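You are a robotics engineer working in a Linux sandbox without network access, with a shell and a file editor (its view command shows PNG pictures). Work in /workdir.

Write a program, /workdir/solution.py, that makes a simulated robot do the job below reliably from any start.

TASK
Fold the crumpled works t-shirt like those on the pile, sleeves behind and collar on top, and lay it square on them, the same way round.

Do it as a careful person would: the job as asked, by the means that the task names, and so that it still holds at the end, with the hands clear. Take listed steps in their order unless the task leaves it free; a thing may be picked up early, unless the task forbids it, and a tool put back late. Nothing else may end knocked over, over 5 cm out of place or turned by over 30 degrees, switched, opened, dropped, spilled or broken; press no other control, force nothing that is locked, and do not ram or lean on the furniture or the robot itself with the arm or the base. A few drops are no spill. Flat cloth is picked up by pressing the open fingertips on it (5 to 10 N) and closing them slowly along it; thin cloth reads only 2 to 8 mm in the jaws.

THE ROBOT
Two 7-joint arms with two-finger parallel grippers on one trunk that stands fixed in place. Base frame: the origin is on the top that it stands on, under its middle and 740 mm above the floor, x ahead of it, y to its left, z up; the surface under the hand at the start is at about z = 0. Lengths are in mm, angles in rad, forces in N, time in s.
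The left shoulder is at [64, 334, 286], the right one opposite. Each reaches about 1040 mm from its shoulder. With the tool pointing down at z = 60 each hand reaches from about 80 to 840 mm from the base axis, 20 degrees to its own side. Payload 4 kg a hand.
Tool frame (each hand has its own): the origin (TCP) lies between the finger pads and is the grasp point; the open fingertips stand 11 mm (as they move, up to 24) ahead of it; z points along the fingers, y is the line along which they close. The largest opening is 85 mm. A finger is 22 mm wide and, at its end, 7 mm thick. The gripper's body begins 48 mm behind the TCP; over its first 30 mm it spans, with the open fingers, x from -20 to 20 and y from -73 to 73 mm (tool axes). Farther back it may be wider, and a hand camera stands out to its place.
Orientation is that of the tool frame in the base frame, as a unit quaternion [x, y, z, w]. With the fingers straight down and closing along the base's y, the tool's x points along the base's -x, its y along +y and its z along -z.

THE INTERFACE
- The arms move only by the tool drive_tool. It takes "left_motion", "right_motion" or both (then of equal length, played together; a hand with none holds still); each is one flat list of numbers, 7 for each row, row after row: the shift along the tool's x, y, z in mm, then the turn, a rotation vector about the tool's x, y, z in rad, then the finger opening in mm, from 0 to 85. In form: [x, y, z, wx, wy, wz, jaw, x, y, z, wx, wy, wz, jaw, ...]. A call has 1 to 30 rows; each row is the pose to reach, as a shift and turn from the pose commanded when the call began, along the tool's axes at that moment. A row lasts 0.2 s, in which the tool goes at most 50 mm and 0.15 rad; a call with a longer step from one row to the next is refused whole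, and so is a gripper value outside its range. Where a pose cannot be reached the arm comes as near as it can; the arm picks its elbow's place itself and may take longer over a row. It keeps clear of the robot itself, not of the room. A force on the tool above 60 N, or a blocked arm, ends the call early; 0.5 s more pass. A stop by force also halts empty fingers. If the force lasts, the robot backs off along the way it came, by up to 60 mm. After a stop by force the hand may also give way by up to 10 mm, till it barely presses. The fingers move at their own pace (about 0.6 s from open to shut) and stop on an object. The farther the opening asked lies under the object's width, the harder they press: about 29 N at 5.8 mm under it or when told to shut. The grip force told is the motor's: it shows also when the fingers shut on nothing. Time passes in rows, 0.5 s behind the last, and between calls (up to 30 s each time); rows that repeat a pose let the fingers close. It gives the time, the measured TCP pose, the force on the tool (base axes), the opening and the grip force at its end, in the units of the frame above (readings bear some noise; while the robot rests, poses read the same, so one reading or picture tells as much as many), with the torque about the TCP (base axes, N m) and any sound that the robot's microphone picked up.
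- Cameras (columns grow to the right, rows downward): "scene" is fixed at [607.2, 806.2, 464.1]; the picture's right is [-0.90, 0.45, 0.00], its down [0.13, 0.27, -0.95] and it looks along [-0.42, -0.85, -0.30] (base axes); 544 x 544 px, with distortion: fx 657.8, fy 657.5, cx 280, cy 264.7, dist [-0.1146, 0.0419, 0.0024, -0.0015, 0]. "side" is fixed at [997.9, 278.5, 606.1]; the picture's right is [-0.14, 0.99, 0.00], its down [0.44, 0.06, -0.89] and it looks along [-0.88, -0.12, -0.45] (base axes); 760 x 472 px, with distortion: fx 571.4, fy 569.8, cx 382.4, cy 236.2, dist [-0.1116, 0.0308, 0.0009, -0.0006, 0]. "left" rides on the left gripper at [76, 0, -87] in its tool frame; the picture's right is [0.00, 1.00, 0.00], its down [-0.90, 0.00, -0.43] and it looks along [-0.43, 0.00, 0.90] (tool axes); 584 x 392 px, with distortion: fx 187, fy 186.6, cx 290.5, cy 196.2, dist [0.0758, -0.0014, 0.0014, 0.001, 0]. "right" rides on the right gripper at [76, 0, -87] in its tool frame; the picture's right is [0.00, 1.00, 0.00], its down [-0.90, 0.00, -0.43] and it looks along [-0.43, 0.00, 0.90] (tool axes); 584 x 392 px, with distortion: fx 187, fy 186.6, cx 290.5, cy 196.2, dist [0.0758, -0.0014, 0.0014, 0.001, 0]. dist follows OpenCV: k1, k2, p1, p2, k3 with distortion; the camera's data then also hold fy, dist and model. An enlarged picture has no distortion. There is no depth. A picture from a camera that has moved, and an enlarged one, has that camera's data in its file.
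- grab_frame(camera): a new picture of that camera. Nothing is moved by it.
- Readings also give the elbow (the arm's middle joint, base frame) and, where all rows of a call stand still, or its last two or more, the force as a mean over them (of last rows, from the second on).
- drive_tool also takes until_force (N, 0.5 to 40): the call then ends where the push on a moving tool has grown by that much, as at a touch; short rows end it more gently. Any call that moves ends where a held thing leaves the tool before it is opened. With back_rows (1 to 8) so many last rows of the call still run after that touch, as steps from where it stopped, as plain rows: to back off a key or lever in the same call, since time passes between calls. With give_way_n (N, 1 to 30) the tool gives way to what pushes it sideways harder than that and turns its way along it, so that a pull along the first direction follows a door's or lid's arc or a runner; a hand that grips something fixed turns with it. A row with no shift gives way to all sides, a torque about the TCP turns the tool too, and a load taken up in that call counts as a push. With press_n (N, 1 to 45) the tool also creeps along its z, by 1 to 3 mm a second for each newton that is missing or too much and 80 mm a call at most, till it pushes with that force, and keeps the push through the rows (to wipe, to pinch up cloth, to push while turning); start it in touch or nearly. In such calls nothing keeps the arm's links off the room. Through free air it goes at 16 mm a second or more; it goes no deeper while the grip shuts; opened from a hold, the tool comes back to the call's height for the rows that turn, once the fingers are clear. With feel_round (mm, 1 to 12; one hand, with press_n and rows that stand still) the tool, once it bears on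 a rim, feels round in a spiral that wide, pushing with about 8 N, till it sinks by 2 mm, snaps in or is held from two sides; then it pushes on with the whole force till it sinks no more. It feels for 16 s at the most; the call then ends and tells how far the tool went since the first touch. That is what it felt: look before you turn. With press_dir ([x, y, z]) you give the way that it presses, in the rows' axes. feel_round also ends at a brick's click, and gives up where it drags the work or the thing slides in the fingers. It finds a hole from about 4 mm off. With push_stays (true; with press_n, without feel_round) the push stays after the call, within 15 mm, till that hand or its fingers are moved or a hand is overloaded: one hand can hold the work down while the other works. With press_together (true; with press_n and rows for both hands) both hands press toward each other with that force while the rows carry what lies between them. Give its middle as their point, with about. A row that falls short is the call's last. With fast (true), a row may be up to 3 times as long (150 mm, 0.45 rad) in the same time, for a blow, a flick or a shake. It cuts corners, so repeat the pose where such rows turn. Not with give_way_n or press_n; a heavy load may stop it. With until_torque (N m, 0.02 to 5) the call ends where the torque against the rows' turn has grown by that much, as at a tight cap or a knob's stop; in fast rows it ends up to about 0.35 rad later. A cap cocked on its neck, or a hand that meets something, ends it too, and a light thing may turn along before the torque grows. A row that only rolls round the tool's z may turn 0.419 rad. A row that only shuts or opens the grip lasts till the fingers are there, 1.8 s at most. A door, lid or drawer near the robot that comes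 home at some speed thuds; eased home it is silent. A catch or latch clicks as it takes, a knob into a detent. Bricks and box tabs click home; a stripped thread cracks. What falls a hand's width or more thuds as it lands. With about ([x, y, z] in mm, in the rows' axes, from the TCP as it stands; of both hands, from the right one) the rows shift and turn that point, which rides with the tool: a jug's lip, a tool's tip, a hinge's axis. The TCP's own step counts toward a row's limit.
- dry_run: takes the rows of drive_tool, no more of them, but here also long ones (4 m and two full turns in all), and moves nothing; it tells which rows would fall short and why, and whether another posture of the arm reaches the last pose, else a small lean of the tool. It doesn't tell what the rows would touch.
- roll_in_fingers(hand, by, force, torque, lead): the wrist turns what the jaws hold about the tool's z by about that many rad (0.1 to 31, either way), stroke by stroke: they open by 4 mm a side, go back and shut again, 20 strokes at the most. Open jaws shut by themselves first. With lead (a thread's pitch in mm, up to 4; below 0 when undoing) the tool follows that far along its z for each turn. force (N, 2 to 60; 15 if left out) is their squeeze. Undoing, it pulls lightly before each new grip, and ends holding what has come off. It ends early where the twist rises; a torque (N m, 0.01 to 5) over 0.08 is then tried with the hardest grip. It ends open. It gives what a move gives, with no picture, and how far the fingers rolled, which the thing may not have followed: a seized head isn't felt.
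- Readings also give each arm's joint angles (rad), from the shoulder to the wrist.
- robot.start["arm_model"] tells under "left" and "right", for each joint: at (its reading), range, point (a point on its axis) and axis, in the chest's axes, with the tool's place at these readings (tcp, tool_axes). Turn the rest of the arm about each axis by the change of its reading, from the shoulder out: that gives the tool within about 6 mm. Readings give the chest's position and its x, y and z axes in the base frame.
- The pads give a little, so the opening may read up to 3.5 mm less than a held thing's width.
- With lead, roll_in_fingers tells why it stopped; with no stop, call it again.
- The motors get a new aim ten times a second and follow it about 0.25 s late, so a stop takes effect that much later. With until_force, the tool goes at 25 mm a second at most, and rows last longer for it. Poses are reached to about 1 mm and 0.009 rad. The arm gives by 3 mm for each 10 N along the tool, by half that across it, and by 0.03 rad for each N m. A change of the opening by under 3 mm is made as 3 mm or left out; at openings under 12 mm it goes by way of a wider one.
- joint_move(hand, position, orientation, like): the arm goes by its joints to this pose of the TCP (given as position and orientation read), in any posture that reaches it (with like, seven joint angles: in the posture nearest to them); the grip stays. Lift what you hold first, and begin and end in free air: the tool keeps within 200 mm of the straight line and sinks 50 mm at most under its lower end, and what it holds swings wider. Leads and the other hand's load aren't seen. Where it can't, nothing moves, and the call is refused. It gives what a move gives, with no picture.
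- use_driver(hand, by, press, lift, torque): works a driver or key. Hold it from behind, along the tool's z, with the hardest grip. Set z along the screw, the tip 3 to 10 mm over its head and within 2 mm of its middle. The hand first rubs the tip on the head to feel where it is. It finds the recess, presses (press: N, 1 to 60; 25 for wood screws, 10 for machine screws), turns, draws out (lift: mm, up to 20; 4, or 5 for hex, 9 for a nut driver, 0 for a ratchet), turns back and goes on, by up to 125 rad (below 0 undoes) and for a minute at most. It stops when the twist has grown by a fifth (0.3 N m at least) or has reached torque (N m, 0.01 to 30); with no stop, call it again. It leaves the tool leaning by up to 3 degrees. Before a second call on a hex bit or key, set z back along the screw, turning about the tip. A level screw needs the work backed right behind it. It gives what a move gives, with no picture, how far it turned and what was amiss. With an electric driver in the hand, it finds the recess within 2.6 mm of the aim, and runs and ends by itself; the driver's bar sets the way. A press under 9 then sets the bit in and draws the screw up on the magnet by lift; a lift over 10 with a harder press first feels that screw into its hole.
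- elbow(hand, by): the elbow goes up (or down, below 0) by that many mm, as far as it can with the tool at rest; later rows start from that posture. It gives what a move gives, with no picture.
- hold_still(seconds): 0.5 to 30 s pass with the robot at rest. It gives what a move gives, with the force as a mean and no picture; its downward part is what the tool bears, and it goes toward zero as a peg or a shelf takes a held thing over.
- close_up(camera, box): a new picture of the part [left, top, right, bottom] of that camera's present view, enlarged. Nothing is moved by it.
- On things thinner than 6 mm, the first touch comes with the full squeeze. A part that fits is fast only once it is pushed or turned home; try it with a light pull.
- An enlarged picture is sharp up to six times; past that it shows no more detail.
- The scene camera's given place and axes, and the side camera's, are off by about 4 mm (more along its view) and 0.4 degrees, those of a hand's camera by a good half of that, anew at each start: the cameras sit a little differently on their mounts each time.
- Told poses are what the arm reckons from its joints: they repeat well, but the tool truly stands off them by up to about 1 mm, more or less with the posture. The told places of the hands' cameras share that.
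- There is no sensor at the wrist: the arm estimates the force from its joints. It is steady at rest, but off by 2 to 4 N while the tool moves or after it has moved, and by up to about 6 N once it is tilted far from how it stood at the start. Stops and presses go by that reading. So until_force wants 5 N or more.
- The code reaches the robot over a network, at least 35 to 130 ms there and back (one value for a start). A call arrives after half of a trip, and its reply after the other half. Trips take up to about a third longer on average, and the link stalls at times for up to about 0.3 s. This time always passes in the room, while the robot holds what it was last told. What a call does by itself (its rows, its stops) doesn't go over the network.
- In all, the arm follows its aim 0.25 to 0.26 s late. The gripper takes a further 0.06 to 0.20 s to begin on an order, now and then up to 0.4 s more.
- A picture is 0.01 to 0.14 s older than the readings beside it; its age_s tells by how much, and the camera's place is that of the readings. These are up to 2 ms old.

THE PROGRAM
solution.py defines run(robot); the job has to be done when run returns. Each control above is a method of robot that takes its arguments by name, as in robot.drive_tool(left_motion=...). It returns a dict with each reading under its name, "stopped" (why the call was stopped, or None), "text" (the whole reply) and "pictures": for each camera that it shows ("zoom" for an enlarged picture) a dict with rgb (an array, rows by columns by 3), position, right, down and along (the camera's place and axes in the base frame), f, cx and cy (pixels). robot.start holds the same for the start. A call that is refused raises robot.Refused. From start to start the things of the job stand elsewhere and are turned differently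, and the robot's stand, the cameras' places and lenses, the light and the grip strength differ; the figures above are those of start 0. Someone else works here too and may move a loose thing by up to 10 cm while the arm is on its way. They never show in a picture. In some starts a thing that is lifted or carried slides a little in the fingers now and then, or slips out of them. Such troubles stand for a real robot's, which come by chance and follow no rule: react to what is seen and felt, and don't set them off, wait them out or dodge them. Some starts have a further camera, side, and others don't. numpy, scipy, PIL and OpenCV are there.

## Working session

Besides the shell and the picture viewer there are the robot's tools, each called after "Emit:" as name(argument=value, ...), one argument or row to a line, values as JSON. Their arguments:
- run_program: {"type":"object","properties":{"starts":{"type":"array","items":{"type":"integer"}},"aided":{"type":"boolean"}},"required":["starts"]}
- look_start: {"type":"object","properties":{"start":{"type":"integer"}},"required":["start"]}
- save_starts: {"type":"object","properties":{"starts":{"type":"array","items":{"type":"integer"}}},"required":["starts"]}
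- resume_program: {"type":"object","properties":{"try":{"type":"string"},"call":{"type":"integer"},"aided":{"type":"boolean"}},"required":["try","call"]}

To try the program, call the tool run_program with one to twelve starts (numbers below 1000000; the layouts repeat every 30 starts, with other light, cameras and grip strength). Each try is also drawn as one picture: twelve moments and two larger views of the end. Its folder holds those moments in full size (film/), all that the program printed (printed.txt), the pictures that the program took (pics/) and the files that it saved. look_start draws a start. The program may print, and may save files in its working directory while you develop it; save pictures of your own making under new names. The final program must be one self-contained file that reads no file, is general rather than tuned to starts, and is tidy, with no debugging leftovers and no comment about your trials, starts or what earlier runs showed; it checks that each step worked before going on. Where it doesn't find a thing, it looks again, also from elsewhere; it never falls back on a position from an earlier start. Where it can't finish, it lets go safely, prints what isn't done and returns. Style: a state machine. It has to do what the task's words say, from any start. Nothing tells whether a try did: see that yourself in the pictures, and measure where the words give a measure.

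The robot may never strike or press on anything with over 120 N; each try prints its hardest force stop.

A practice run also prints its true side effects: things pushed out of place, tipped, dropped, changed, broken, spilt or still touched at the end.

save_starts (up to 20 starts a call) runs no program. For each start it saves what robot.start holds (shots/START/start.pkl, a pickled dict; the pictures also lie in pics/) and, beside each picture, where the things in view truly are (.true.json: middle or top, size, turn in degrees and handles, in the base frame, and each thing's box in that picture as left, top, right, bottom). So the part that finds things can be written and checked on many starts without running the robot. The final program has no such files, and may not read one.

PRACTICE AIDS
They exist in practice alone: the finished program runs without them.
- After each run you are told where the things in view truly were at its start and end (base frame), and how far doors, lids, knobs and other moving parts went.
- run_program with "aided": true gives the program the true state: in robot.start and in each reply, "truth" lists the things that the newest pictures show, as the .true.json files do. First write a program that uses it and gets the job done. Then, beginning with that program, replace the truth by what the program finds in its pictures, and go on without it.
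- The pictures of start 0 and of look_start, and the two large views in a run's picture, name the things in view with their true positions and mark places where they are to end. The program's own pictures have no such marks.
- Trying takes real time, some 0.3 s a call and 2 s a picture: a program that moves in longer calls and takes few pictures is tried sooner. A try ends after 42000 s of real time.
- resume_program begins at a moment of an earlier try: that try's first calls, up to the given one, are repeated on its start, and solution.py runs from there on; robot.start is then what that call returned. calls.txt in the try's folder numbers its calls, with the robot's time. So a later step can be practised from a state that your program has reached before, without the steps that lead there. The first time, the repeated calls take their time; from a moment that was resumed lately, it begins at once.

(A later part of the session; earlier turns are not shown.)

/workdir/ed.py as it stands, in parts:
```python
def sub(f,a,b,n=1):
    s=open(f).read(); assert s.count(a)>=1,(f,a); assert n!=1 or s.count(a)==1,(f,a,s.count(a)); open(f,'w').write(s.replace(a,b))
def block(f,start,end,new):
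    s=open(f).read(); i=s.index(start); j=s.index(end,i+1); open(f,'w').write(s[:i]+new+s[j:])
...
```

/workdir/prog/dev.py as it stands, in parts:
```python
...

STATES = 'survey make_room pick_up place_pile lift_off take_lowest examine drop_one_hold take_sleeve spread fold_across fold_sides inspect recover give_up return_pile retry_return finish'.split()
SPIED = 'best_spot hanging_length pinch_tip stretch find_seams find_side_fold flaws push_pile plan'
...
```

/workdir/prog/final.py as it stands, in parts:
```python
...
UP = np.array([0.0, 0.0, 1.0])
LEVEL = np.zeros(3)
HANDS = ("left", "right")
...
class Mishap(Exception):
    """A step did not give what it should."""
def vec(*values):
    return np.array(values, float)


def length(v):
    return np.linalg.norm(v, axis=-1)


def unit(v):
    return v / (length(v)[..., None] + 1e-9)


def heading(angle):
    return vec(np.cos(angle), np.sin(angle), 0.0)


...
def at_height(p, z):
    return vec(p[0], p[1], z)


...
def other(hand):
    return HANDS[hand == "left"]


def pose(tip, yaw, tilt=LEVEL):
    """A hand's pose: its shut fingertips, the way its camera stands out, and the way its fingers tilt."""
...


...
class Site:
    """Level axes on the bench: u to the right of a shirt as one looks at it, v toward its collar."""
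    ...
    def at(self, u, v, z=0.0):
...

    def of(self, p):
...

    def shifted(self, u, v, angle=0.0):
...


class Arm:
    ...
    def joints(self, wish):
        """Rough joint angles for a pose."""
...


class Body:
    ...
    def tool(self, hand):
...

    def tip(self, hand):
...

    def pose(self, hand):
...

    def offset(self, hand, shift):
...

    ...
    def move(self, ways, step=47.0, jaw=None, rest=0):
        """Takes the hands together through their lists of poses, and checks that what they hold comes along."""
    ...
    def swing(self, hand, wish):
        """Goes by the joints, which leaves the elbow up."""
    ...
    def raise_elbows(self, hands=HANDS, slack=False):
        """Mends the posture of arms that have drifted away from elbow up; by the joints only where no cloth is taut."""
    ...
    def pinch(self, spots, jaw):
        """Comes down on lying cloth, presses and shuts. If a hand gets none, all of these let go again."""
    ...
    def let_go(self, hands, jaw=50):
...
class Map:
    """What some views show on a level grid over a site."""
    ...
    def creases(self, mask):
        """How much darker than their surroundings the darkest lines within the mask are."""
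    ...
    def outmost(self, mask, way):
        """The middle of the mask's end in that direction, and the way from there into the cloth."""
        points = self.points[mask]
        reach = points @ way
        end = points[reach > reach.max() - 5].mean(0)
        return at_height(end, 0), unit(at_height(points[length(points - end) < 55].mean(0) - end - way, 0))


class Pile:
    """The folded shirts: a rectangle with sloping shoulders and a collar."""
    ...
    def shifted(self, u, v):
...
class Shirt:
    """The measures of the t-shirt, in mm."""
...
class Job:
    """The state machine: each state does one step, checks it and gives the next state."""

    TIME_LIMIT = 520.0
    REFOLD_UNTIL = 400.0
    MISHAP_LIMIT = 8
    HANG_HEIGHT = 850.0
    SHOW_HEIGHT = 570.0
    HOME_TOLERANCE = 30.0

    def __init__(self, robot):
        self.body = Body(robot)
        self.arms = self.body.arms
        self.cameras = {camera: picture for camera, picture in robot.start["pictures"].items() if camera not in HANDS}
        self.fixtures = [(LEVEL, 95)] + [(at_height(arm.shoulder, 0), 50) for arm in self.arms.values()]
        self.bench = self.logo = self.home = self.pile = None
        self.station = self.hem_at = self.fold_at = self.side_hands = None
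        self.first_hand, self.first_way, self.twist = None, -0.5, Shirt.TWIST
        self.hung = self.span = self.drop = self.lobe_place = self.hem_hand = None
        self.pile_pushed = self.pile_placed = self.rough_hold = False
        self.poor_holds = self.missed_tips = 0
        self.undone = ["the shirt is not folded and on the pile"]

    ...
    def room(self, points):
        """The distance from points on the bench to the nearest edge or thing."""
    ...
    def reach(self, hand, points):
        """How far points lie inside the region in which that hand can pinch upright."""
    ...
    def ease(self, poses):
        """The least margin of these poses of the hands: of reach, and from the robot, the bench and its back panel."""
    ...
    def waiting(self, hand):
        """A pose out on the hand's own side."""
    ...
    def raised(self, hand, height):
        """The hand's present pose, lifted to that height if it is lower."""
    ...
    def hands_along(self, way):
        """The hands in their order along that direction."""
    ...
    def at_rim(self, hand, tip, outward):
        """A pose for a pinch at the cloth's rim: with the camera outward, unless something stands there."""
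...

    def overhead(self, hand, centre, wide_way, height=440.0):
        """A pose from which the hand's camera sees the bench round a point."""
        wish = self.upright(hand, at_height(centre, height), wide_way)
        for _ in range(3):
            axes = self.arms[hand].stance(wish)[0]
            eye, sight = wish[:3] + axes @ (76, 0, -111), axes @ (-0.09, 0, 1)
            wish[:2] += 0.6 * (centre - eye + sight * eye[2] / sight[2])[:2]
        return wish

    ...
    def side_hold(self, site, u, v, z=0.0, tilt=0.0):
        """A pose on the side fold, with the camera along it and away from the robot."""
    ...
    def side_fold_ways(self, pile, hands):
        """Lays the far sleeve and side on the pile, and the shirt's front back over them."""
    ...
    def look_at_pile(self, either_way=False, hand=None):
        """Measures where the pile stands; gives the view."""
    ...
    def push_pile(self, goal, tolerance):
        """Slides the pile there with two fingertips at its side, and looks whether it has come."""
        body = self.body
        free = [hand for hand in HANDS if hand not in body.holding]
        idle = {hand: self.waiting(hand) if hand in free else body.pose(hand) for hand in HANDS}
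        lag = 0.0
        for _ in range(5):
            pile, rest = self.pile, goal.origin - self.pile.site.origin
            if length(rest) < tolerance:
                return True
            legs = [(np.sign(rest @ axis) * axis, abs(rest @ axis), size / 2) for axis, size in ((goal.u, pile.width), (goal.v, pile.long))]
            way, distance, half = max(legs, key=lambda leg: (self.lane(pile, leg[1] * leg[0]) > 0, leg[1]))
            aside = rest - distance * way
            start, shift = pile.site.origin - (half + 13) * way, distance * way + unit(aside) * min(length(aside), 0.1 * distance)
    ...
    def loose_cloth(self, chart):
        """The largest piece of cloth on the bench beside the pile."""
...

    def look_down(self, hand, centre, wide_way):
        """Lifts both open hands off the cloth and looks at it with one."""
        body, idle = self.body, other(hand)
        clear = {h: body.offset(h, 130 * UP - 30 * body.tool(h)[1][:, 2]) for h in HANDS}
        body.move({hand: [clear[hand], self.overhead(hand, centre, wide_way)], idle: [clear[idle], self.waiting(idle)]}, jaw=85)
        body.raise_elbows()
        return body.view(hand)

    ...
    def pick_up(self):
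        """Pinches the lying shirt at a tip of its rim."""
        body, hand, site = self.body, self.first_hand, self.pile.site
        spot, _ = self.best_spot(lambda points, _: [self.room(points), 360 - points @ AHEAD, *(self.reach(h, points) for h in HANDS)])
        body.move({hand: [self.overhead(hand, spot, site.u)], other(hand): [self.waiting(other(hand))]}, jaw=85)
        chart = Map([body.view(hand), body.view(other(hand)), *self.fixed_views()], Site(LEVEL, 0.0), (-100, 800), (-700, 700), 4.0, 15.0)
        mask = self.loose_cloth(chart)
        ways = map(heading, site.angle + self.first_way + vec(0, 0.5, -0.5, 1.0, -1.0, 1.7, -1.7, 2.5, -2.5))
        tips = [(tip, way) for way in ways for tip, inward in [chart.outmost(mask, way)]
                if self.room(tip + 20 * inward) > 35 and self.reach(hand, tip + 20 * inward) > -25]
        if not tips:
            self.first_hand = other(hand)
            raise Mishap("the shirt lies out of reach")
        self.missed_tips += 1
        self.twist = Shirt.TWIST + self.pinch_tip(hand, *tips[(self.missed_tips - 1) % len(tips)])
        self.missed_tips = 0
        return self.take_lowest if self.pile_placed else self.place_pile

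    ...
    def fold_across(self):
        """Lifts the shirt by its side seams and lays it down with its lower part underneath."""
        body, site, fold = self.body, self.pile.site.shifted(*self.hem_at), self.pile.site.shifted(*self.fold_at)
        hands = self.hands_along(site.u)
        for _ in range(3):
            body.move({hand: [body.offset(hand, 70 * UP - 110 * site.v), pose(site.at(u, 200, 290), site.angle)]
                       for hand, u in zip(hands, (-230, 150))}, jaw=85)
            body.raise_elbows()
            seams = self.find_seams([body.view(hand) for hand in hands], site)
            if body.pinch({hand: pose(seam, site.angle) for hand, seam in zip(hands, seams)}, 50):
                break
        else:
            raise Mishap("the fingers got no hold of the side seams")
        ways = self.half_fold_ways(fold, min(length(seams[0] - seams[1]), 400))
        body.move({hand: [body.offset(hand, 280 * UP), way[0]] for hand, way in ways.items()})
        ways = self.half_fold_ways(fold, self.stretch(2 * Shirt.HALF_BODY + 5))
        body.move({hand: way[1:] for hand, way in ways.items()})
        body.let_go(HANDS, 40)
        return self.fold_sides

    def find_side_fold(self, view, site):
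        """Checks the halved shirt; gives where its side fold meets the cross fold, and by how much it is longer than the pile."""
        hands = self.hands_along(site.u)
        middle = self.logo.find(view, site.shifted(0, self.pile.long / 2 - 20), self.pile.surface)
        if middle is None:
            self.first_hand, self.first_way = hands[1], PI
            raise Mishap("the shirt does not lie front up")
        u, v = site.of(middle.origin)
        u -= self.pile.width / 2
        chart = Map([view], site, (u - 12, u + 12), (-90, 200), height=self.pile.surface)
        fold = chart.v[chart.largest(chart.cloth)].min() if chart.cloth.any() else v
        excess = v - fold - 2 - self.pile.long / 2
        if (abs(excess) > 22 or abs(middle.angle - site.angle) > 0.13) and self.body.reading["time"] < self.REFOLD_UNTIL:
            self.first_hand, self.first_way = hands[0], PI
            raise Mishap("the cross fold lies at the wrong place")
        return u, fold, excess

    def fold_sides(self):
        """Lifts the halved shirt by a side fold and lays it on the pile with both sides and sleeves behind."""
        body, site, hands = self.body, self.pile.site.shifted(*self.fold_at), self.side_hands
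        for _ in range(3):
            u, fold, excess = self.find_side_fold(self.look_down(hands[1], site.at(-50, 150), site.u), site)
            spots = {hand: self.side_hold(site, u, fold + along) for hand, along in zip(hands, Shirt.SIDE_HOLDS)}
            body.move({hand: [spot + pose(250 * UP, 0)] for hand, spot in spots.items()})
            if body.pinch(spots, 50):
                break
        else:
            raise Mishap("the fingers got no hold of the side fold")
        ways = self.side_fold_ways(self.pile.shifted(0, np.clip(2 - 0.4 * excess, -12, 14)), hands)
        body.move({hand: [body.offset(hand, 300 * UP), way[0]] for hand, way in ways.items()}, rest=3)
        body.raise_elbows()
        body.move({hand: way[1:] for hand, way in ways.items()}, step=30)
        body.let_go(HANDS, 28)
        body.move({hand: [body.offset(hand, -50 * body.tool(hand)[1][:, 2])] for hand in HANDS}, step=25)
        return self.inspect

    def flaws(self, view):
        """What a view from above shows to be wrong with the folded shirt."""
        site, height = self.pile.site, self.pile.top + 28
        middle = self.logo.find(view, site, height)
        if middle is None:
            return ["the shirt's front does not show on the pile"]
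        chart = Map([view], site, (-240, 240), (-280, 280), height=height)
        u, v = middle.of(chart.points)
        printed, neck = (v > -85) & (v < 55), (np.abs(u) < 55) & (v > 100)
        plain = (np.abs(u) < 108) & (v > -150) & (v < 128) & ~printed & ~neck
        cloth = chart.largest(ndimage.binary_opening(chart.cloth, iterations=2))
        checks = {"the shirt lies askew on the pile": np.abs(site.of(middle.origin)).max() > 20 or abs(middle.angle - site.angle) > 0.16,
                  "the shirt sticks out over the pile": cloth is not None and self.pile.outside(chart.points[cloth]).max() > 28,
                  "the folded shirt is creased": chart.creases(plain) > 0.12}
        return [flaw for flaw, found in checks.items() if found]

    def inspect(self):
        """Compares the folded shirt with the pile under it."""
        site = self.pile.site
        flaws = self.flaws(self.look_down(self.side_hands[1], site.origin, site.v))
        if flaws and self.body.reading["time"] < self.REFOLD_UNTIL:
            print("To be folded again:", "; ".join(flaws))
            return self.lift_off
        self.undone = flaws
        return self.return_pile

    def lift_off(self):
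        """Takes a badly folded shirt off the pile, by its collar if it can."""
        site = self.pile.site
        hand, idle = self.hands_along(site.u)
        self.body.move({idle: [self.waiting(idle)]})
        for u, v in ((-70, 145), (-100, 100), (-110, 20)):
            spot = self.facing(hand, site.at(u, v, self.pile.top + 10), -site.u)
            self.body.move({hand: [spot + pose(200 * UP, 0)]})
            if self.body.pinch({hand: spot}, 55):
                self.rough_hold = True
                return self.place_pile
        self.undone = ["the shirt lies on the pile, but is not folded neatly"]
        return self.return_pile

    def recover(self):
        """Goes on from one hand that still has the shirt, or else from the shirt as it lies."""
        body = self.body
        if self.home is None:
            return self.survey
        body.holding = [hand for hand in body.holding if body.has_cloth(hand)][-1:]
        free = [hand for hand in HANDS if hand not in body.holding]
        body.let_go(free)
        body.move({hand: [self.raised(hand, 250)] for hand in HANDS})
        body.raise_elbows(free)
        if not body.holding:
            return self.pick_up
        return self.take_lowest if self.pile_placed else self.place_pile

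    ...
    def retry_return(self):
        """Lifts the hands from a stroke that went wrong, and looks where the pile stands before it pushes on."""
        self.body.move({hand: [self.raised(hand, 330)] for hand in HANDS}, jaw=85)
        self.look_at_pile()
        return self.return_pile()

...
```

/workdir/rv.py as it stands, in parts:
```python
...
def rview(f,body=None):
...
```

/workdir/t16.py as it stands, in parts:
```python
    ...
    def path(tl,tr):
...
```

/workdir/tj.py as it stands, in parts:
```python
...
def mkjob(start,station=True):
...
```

```bash
cd /workdir && python3 - <<'E'
from ed import *
sub(B,"""        end = points[reach > reach.max() - 5].mean(0)
""","""        ends = points[reach > reach.max() - 5]
        end = ends[np.argmin(length(ends - ends.mean(0)))]
""")
sub(C,"""        self.hung = self.span = self.drop = self.lobe_place = self.hem_hand = None
""","""        self.hung = self.span = self.drop = self.lobe_place = self.hem_hand = self.target = None
""")
sub(C,"self.poor_holds = self.missed_tips = 0","self.poor_holds = self.missed_tips = self.lays = 0")
sub(C,"""    HOME_TOLERANCE = 30.0
""","""    HOME_TOLERANCE = 30.0
    CREASED = "the folded shirt is creased"
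""")
sub(C,"(abs(excess) > 22 or abs(middle.angle - site.angle) > 0.13)","(not -26 < excess < 34 or abs(middle.angle - site.angle) > 0.19)")
block(C,"    def fold_sides(self):","    def flaws(self, view):",'''    def pinch_side_fold(self, site, u, v, z):
        """Pinches a side fold with both hands, given where it meets the cross fold; tells whether they hold it."""
        spots = {hand: self.side_hold(site, u, v + along, z) for hand, along in zip(self.side_hands, Shirt.SIDE_HOLDS)}
        self.body.move({hand: [spot + pose(250 * UP, 0)] for hand, spot in spots.items()})
        return self.body.pinch(spots, 50)

    def take_side(self):
        """Takes the halved shirt by the line on which its near side is to fold."""
        site = self.pile.site.shifted(*self.fold_at)
        for _ in range(3):
            u, fold, excess = self.find_side_fold(self.look_down(self.side_hands[1], site.at(-50, 150), site.u), site)
            if self.pinch_side_fold(site, u, fold, 0):
                self.target, self.lays = self.pile.shifted(0, np.clip(2 - 0.4 * excess, -12, 14)), 0
                return self.fold_sides
        raise Mishap("the fingers got no hold of the side fold")

    def fold_sides(self):
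        """Lifts the shirt by its side fold and lays it on the pile with both sides and sleeves behind."""
        body, ways = self.body, self.side_fold_ways(self.target, self.side_hands)
        body.move({hand: [body.offset(hand, 300 * UP), way[0]] for hand, way in ways.items()}, rest=3)
        body.raise_elbows()
        body.move({hand: way[1:] for hand, way in ways.items()}, step=30)
        body.let_go(HANDS, 28)
        body.move({hand: [body.offset(hand, -50 * body.tool(hand)[1][:, 2])] for hand in HANDS}, step=25)
        self.lays += 1
        return self.inspect

''')
sub(C,"""        body.let_go(HANDS, 40)
        return self.fold_sides
""","""        body.let_go(HANDS, 40)
        return self.take_side
""")
sub(C,"np.abs(site.of(middle.origin)).max() > 20 or abs(middle.angle - site.angle) > 0.16","np.abs(site.of(middle.origin)).max() > 25 or abs(middle.angle - site.angle) > 0.19")
sub(C,'"the folded shirt is creased": chart.creases(plain) > 0.12}','self.CREASED: chart.creases(plain) > 0.14}')
block(C,"    def inspect(self):","    def lift_off(self):",'''    def inspect(self):
        """Compares the folded shirt with the pile under it. A flawed one is laid again, a misshapen one then folded anew."""
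        site = self.pile.site
        flaws = self.flaws(self.look_down(self.side_hands[1], site.origin, site.v))
        if flaws and self.lays < self.LAY_LIMIT:
            print("To be laid again:", "; ".join(flaws))
            return self.retake_side
        if set(flaws) - {self.CREASED} and self.body.reading["time"] < self.REFOLD_UNTIL:
            print("To be folded again:", "; ".join(flaws))
            return self.lift_off
        self.undone = flaws
        return self.return_pile

    def retake_side(self):
        """Takes the folded shirt by the side fold that the hands have just let go of."""
        target = self.target
        for inside in (4, 14, 24):
            if self.pinch_side_fold(target.site, inside - target.width / 2, 3 - target.long / 2, target.top + 12):
                return self.fold_sides
        self.lays = self.LAY_LIMIT
        return self.inspect

''')
sub(C,"""    MISHAP_LIMIT = 8
""","""    MISHAP_LIMIT = 8
    LAY_LIMIT = 3
""")
sub(C,"""        tips = [(tip, way) for way in ways for tip, inward in [chart.outmost(mask, way)]
                if self.room(tip + 20 * inward) > 35 and self.reach(hand, tip + 20 * inward) > -25]
""","""        tips = [(tip, way) for way in ways for tip, inward in [chart.outmost(mask, way)] if self.can_pinch(hand, tip + 20 * inward, -inward)]
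""")
sub(C,"""    def overhead(self, hand, centre""",'''    def can_pinch(self, hand, spot, outward):
        """Whether a spot at the cloth's rim lies free, within reach, and far enough from the other arm."""
        return (self.room(spot) > 35 and self.reach(hand, spot) > -25
                and self.ease({hand: self.at_rim(hand, spot, outward), other(hand): self.body.pose(other(hand))}) > 18)

    def overhead(self, hand, centre''')
sub(C,"""        body.let_go(free)
        body.move({hand: [self.raised(hand, 250)] for hand in HANDS})
""","""        body.let_go(free)
        self.lift_hands(250)
""")
sub(C,"""        self.body.move({hand: [self.raised(hand, 330)] for hand in HANDS}, jaw=85)
        self.look_at_pile()
""","""        self.lift_hands(330, jaw=85)
        self.look_at_pile()
""")
sub(C,"""        body = self.body
        body.holding = []
        body.move({hand: [self.raised(hand, 330)] for hand in HANDS}, jaw=85)
""","""        self.body.holding = []
        self.lift_hands(330, jaw=85)
""")
sub(C,"""    def look_down(self, hand, centre""",'''    def lift_hands(self, height, jaw=None):
        """Raises both hands. One that the other arm hems in first draws back from that arm, or else goes by its joints."""
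        body = self.body
        for hand in HANDS:
            away = at_height(body.tip(hand) - self.arms[other(hand)].shoulder, 0)
            if length(away) < 200:
                back = pose(90 * unit(away), 0)
                try:
                    body.move({hand: [body.pose(hand) + back + pose(15 * UP, 0), self.raised(hand, height) + back]})
                except Mishap:
                    body.swing(hand, self.raised(hand, height) + 2 * back)
        body.move({hand: [self.raised(hand, height)] for hand in HANDS}, jaw=jaw)

    def look_down(self, hand, centre''')
sub(D,"fold_across fold_sides inspect","fold_across take_side fold_sides retake_side inspect")
E
./build.sh; python3 -m py_compile prog/final.py; grep -n "def prepare" -A25 sim/mock.py | head -50
cat > t32.py <<'E'
from an import *
for d in sorted(glob.glob('runs/02[01]_start*')+glob.glob('runs/019_start*')):
    s=int(d.split('start')[1]); fs=[f for f in sorted(glob.glob(d+'/pics/*.png')) if int(os.path.basename(f)[:3])>10]
    k=[i for i,f in enumerate(fs) if '_scene' in f]
    if not k or s%30 not in eval(sys.argv[1]): continue
    four=[f for f in fs[k[0]-2:k[0]+2] if abs(int(os.path.basename(f)[:3])-int(os.path.basename(fs[k[0]])[:3]))<=2]
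    j=mkjob(s%30,station=False); j.body.holding=[]; site=j.pile.site; hand=j.hands_along(site.u)[0]
    w=j.waiting(other(hand)); j.body.pose=lambda h:w
    if s%30 in (23,26): j.pile=Pile(Site(vec(520,346,0),site.angle),280,360,39)
    ch=Map([rview(f) for f in four[:2]], Site(LEVEL, 0.0), (-100, 800), (-700, 700), 4.0, 15.0); mask=j.loose_cloth(ch); out=[]
    for a in (0,.5,-.5,1,-1,1.7,-1.7):
        way=heading(site.angle-0.5+a); tip,inw=ch.outmost(mask,way); sp=tip+20*inw
        old=j.room(sp)>35 and j.reach(hand,sp)>-25
        if old: out.append('%s:%s e%d'%(a,sp[:2].round(),j.ease({hand:j.at_rim(hand,sp,-inw),other(hand):w})))
    print('L%d'%(s%30),s,hand,*out[:3],flush=True)
E
python3 t32.py "(10,14,25,28,16,23,26)" > /tmp/a.txt 2>&1 & python3 t32.py "set(range(30))-{10,14,25,28,16,23,26,20}" > /tmp/b.txt 2>&1; wait; cat /tmp/a.txt /tmp/b.txt
```

```text
171:    def prepare(s,job,G):
172-        s.job=job
173-        for kv in os.environ.get('SET','').split(';'):
174-            if kv: exec(kv,G,dict(job=job,m=s))
175-        if os.environ.get('FROM'):
176-            d=s.saved; J=d.pop('J'); out=s.out; s.__dict__.update(d); s.out=out; s.film=[]; s.f0=s.t; s.warn={}
177-            for k in('home','pile','station'): setattr(job,k,G['Pile'](G['Site'](*J[k])))
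178-            job.bench=G['Bench'].__new__(G['Bench']); job.bench.site=job.home.site; job.bench.front,job.bench.back=J['bench']; job.__dict__.update(J['rest']); job.logo=G['Logo'].__new__(G['Logo']); job.logo.pattern=J['logo']
179-            job.body.holding=J['holding']; job.body.jaw=J['jaw']; job.body.reading=s.reply(); job.survey=getattr(job,J['state']); s.cpu=time.process_time()
180-    def hold_still(s,seconds): s.enter(); s.wait(seconds); return s.leave(s.reply())
181-    def camera(s,k):
182-        p=dict(s.cams[k])
183-        if k in s.arm:
184-            t,R=s.arm[k].fk(s.qa[k])[:2]; p.update(position=t+R@[76,0,-87],right=R[:,1],down=R@[-.9023,0,-.431],along=R@[-.431,0,.9023])
185-        return p
186-    def draw(s,p,W,Hh,state=None):
187-        key=(W,Hh,p['f'],p['cx'],p['cy'])
188-        if key not in s.rays:
189-            uv=np.stack(np.meshgrid(np.arange(W),np.arange(Hh)),-1).reshape(-1,1,2).astype('f4'); K=A([[p['f'],0,p['cx']],[0,p.get('fy',p['f']),p['cy']],[0,0,1]])
190-            r=cv2.undistortPointsIter(uv,K,A(p.get('dist',np.zeros(5)),float),None,None,(3,40,1e-6)).reshape(Hh,W,2)
191-            if len(s.rays)>8: s.rays={}
192-            s.rays[key]=r
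193-        r=s.rays[key]; D=(r[...,:1]*p['right']+r[...,1:]*p['down']+p['along']).astype('f4'); o=A(p['position']); im=np.zeros((Hh,W,3),'f4')+[200,200,195]; dep=np.full((Hh,W),1e5)
194-        def plane(n,d,test,col):
195-            t=(d-o@n)/(D@n+1e-9); P=o+D*t[...,None]-s.o; m=(t>0)&(t<dep)&test(P@s.U,P@s.V,P[...,2]); dep[m]=t[m]; im[m]=col
196-        plane(Z,-740,lambda u,v,z:abs(u)<6000,(88,125,108)); plane(Z,0,lambda u,v,z:(u>-1125)&(u<475)&(v>-227)&(v<523),(165,155,128))
L10 1000 left 0:[ 133. -254.] e7 0.5:[ 145. -248.] e30 -0.5:[  32. -161.] e52
L16 1006 left 0:[ 209. -265.] e43 0.5:[ 212. -260.] e49 -0.5:[ 200. -260.] e43
L23 249983 right 0:[320. -31.] e58 0.5:[316. -31.] e58 -0.5:[316. -34.] e58
L26 469286 right 0:[290.  24.] e54 0.5:[288.  32.] e54 -0.5:[ 289. -121.] e54
L14 522734 left 0:[ 174. -301.] e43 0.5:[ 179. -300.] e55 -0.5:[  77. -209.] e21
L25 929755 left 0:[ 129. -210.] e25 0.5:[ 201. -233.] e53 -0.5:[ 113. -202.] e35
L23 1013 right 0:[328. -38.] e58 0.5:[319. -27.] e58 -0.5:[328. -40.] e58
L23 1043 right 0:[325. -35.] e58 0.5:[319. -31.] e58 -0.5:[320. -41.] e58
L14 174134 left 0:[ 179. -297.] e45 0.5:[ 183. -296.] e55 -0.5:[  75. -193.] e26
L10 781090 left 0:[ 133. -254.] e7 0.5:[ 146. -248.] e29 -0.5:[  32. -167.] e53
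L26 972836 right 0:[290.  27.] e54 0.5:[289.  34.] e54 -0.5:[ 293. -118.] e54
L14 116324 left 0:[ 181. -298.] e42 0.5:[ 185. -297.] e55 -0.5:[  78. -192.] e29
L28 120208 left 0:[ 134. -243.] e10 0.5:[ 147. -240.] e30 -0.5:[  56. -141.] e36
L14 311894 left 0:[ 178. -301.] e47 0.5:[ 183. -300.] e55 -0.5:[  80. -212.] e18
L14 792014 left 0:[ 171. -297.] e37 0.5:[ 178. -296.] e55 -0.5:[  73. -209.] e21
L17 177827 right 0:[385. 210.] e58 0.5:[380. 212.] e58 -0.5:[385.  57.] e58
L27 24717 right 0:[321. 126.] e58 0.5:[315. 133.] e58 -0.5:[320. 119.] e58
L21 483381 right 0:[346. 156.] e58 0.5:[344. 160.] e58 -0.5:[324.  33.] e58
L6 824196 right 0:[457. 257.] e58 0.5:[456. 265.] e58 -0.5:[456. 248.] e58
L13 837343 right 0:[308.  13.] e58 0.5:[259.  85.] e58 -0.5:[308.   4.] e58
L21 137151 right 0:[353. 153.] e58 0.5:[349. 159.] e58 -0.5:[350. 136.] e58
L8 168038 right 0:[308.  20.] e58 0.5:[259.  97.] e58 -0.5:[308.  14.] e58
L22 280432 right 0:[513. 187.] e58 0.5:[479. 213.] e59 -0.5:[512. 181.] e58
L22 295942 right 0:[516. 181.] e58 0.5:[491. 201.] e59 -0.5:[516. 177.] e58
L22 406222 right 0:[509. 187.] e58 0.5:[482. 209.] e59 -0.5:[508. 177.] e58
L8 442538 right 0:[308.  27.] e58 0.5:[259.  97.] e58 -0.5:[308.  24.] e58
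L8 970238 right 0:[305.  27.] e58 0.5:[259.  97.] e58 -0.5:[308.  18.] e58
L22 160222 right 0:[512. 187.] e58 0.5:[492. 200.] e59 -0.5:[508. 183.] e58
L19 162499 right 0:[493. 177.] e58 0.5:[487. 181.] e58 -0.5:[488. 170.] e58
L4 301264 right 0:[544. 205.] e58 0.5:[537. 209.] e58 -0.5:[544. 201.] e58
L5 358835 right 0:[461. 239.] e58 0.5:[459. 246.] e58 -0.5:[460. 233.] e58
L2 626942 right 0:[365. 149.] e58 0.5:[360. 156.] e58 -0.5:[364. 140.] e58
L13 689233 right 0:[312.  13.] e58 0.5:[264.  88.] e58 -0.5:[313.   5.] e58
```

```bash
cd /workdir; ls; ls prog; wc -l prog/*.py; cat prog/build.sh; cat mk.sh; cat prog/d_debug.py
```

```text
__pycache__
allpk.pkl
allpk.py
allpk2.py
allpk3.py
an.py
build.sh
ck1.py
ck2.py
ed.py
ev1.py
ev2.py
ev3.py
ev4.py
ex
ex.pkl
fin.py
geo.py
hf.py
hf2.py
hf3.py
lay.py
lg.sh
lo.py
lo1.py
mf.sh
mk.sh
mont.py
ms.py
mt.py
mu.py
pics
pk.py
pk19.py
pkall.py
pks.py
pn.py
prog
prog_011
prog_013
prog_014
prog_016
prog_018
prog_019
prog_020
prog_021
runs
rv.py
s19.py
sheet.py
shots
sim
sm.py
sm2.py
solution.py
src
st.sh
stages.py
start0
t1.py
t10.py
t11.py
t11b.py
t11c.py
t12.py
t13.py
t14.py
t15.py
t16.py
t17.py
t18.py
t19.py
t2.py
t20.py
t21.py
t22.py
t23.py
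t24.py
t25.py
t26.py
t27.py
t28.py
t29.py
t3.py
t30.py
t31.py
t32.py
t4.py
t5.py
t6.py
t7.py
t8.py
t9.py
tj.py
tr1.py
v
__pycache__
a_motion.py
b_vision.py
c_job.py
d_debug.py
dev.py
final.py
   312 prog/a_motion.py
   217 prog/b_vision.py
   782 prog/c_job.py
    95 prog/d_debug.py
  1406 prog/dev.py
  1311 prog/final.py
  4123 total
#!/bin/bash
# mk.sh CAP "start seed" "start seed" ... : run mocks two at a time
cap=$1; shift; cd /workdir; ./build.sh
printf '%s\n' "$@" | xargs -P2 -I{} bash -c 'set -- {}; SET="DEV[\"cap\"]='$cap';$SET" python3 -u sim/mock.py prog/dev.py $1 $2 aided > /tmp/m$1_$2$TAG.txt 2>&1'
for a in "$@"; do set -- $a; echo "--- $a"; grep -v 'HELD {}\|^   #\|outmost\|best_spot\|  pinch(\|STOP force' /tmp/m$1_$2$TAG.txt | sed 's/ pile=Pile.*//' | cut -c1-150 | tail -${N:-45}; done


# ---------------- development wrapper ----------------
def run(robot):
    import sys, time, traceback, functools
    mock = type(robot).__name__ == 'Mock'
    if not mock:
        sys.stdout = open('log.txt', 'w', buffering=1)
    np.set_printoptions(precision=2, suppress=True, linewidth=200)
    t0 = time.time(); T = {}; count = [0]
    def absorb(d):
        for t in d.get('truth') or []:
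            if t['name'] == 'works t-shirt': T['s'] = t
            elif t['name'].startswith('folded') and t['centre'][2] > 20: T['p'] = t
    class Proxy:
        Refused = robot.Refused; start = robot.start
        def __getattr__(self, name):
            def call(**kw):
                try: d = getattr(robot, name)(**kw)
                except robot.Refused as e:
                    print('   REFUSED', name, e); raise
                count[0] += 1; absorb(d)
                if name in ('grab_frame', 'close_up'):
                    s = T.get('s'); print(f"   #{count[0]} pic {kw['camera']}", *((s['own_corners'], s['neck'], s.get('lies_open'), s['top_z'], T.get('p', {}).get('centre'), T.get('p', {}).get('yaw')) if s and d.get('truth') else ()))
                    return d
                opts = {k: v for k, v in kw.items() if k in ('press_n', 'until_force', 'hand', 'by')}; n = len(kw.get('left_motion') or kw.get('right_motion') or []) // 7
                line = f"   #{count[0]} {name[:5]} {n} {opts or ''} t={d['time']} real={time.time()-t0:.0f}"
                for h in HANDS:
                    if h + '_motion' in kw or kw.get('hand') == h:
                        p = vec(*d[h + '_position']) + 24 * Rotation.from_quat(d[h + '_orientation']).as_matrix()[:, 2]; q = d[h + '_joint angles']
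                        line += f" | {h[0]} {p.round().astype(int).tolist()} w{d[h+'_width']} F{np.round(d[h+'_ft_force']).astype(int).tolist()} q{np.round(q,1).tolist()}"
                        if name == 'elbow': line += f" elbow {d[h + '_elbow']} ideal {job.arms[h].stance(job.body.pose(h))[1].round()}"
                print(line)
                if d['stopped']: print('      STOP', d['stopped'])
                for l in d['text'].split('\n'):
                    if l and not l.startswith(('time', 'left', 'right', 'chest', 'truth', 'stopped', 'stops so far')): print('      text:', l[:250])
                if DEV['spy'] and not mock and name == 'drive_tool' and job.body.holding and n > 9 and 'until_force' not in kw:
                    self.grab_frame(camera='side' if 'side' in robot.start['pictures'] else 'scene')
                return d
            return call
    def show(x):
        if isinstance(x, Pile): return f'Pile({x.site.origin[:2]},{np.degrees(x.site.angle):.1f},{x.width:.0f}x{x.long:.0f},{x.top:.0f})'
        if isinstance(x, Site): return f'Site({x.origin[:2]},{np.degrees(x.angle):.1f})'
        if isinstance(x, (list, tuple)): return '(' + ', '.join(map(show, x)) + ')'
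        if isinstance(x, dict): return '{' + ', '.join(f'{k}: {show(v)}' for k, v in x.items()) + '}'
        if isinstance(x, np.ndarray): return str(x) if x.size < 10 else str(x[::3]) if x.ndim == 1 and x.dtype == int and x.min() > 0 else f'<{x.sum():.0f}>'
        if isinstance(x, float): return f'{x:.1f}' if abs(x) > 2 else f'{x:.3f}'
        return getattr(x, '__name__', None) or (str(x) if isinstance(x, (str, int, bool, type(None), np.bool_)) else type(x).__name__)
    def spy(cls, name, state=False):
        f = getattr(cls, name)
        @functools.wraps(f)
        def g(*a, **k):
            if state:
                print(f"== {name} t={job.body.reading['time']} span={show(job.span)} drop={job.drop} at={show(job.lobe_place)} holding={job.body.holding} pile={show(job.pile)}")
                early = name in ('pick_up', 'take_lowest', 'take_sleeve', 'drop_one_hold')
                if name in DEV['stop'] or (early and job.body.reading['time'] > DEV['cap'] if mock else (early or name == 'spread') and time.time() - t0 > DEV['real']): raise KeyboardInterrupt
                if mock: robot.mark(name)
            if state and mock: print('  HELD', robot.report())
            r = f(*a, **k)
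            if name == 'examine' and 's' in T:
                C = np.array(T['s']['own_corners']); tips = [job.body.tip(h) for h in HANDS]; D = np.array([length(C - p) for p in tips]); held = set(D.argmin(1)) if D.min(1).max() < 110 else set()
                drop = tips[0][2] - C[:, 2]; want = job.drop_one_hold
                if held == {2, 3} and drop[:2].min() > 400: want = job.spread
                free = 3 if 2 in held else 2
                if held in ({0, 2}, {1, 3}) and drop[free] > 340: want = job.take_sleeve
                print(f'  ORACLE near {D.round()} drop {drop.round()} vision {r.__name__} truth {want.__name__} span={job.span:.0f} drop={job.drop} at={job.lobe_place}'.replace('\n', ''))
                if DEV['oracle'] and want.__name__ != r.__name__ and want.__name__ != 'drop_one_hold':
                    r = want; job.drop = drop[:2].mean() if want.__name__ == 'spread' else drop[free]
                    job.lobe_place = (C[free] - (tips[0] + tips[1]) / 2) @ unit(tips[0] - tips[1])
            if name in ('find_seams', 'find_side_fold', 'flaws') and not mock: print('  TRUTH', T)
            if not state: print(f'  {name}{show(a[1:])} -> {show(r)}')
            if name == 'flaws' and not mock and DEV['force'] and not r and not T.get('forced') and time.time() - t0 < 9500 and length(job.station.site.origin - job.home.site.origin) < 1:
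                T['forced'] = True; r = ['forced']
            return r
        setattr(cls, name, g)
    for name in STATES: spy(Job, name, True)
    for cls, names in ((Job, SPIED), (Body, 'pinch'), (Pile, 'refit'), (Map, 'outmost creases'), (Logo, 'find')):
        for name in names.split(): spy(cls, name)
    job = Job(Proxy()); absorb(robot.start)
    variant = int(robot.start['pictures']['left']['rgb'].astype(int).sum())
    try:
        prepare(job, variant, robot)
        job.run()
    except KeyboardInterrupt: print('CAPPED')
    except Exception: traceback.print_exc(file=sys.stdout)
    if job.bench: print('bench', job.bench.front, job.bench.back, 'home', show(job.home), 'station', show(job.station), job.hem_at, job.fold_at, job.side_hands)


STATES = 'survey make_room pick_up place_pile lift_off take_lowest examine drop_one_hold take_sleeve spread fold_across take_side fold_sides retake_side inspect recover give_up return_pile retry_return finish'.split()
SPIED = 'best_spot hanging_length pinch_tip stretch find_seams find_side_fold flaws push_pile plan'
DEV = dict(cap=190, real=12500, spy=True, stop=(), oracle=False, force=False)


def prepare(job, variant, robot):
    if type(robot).__name__ == 'Mock': robot.prepare(job, globals())cat: prog/build.sh: No such file or directory
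```

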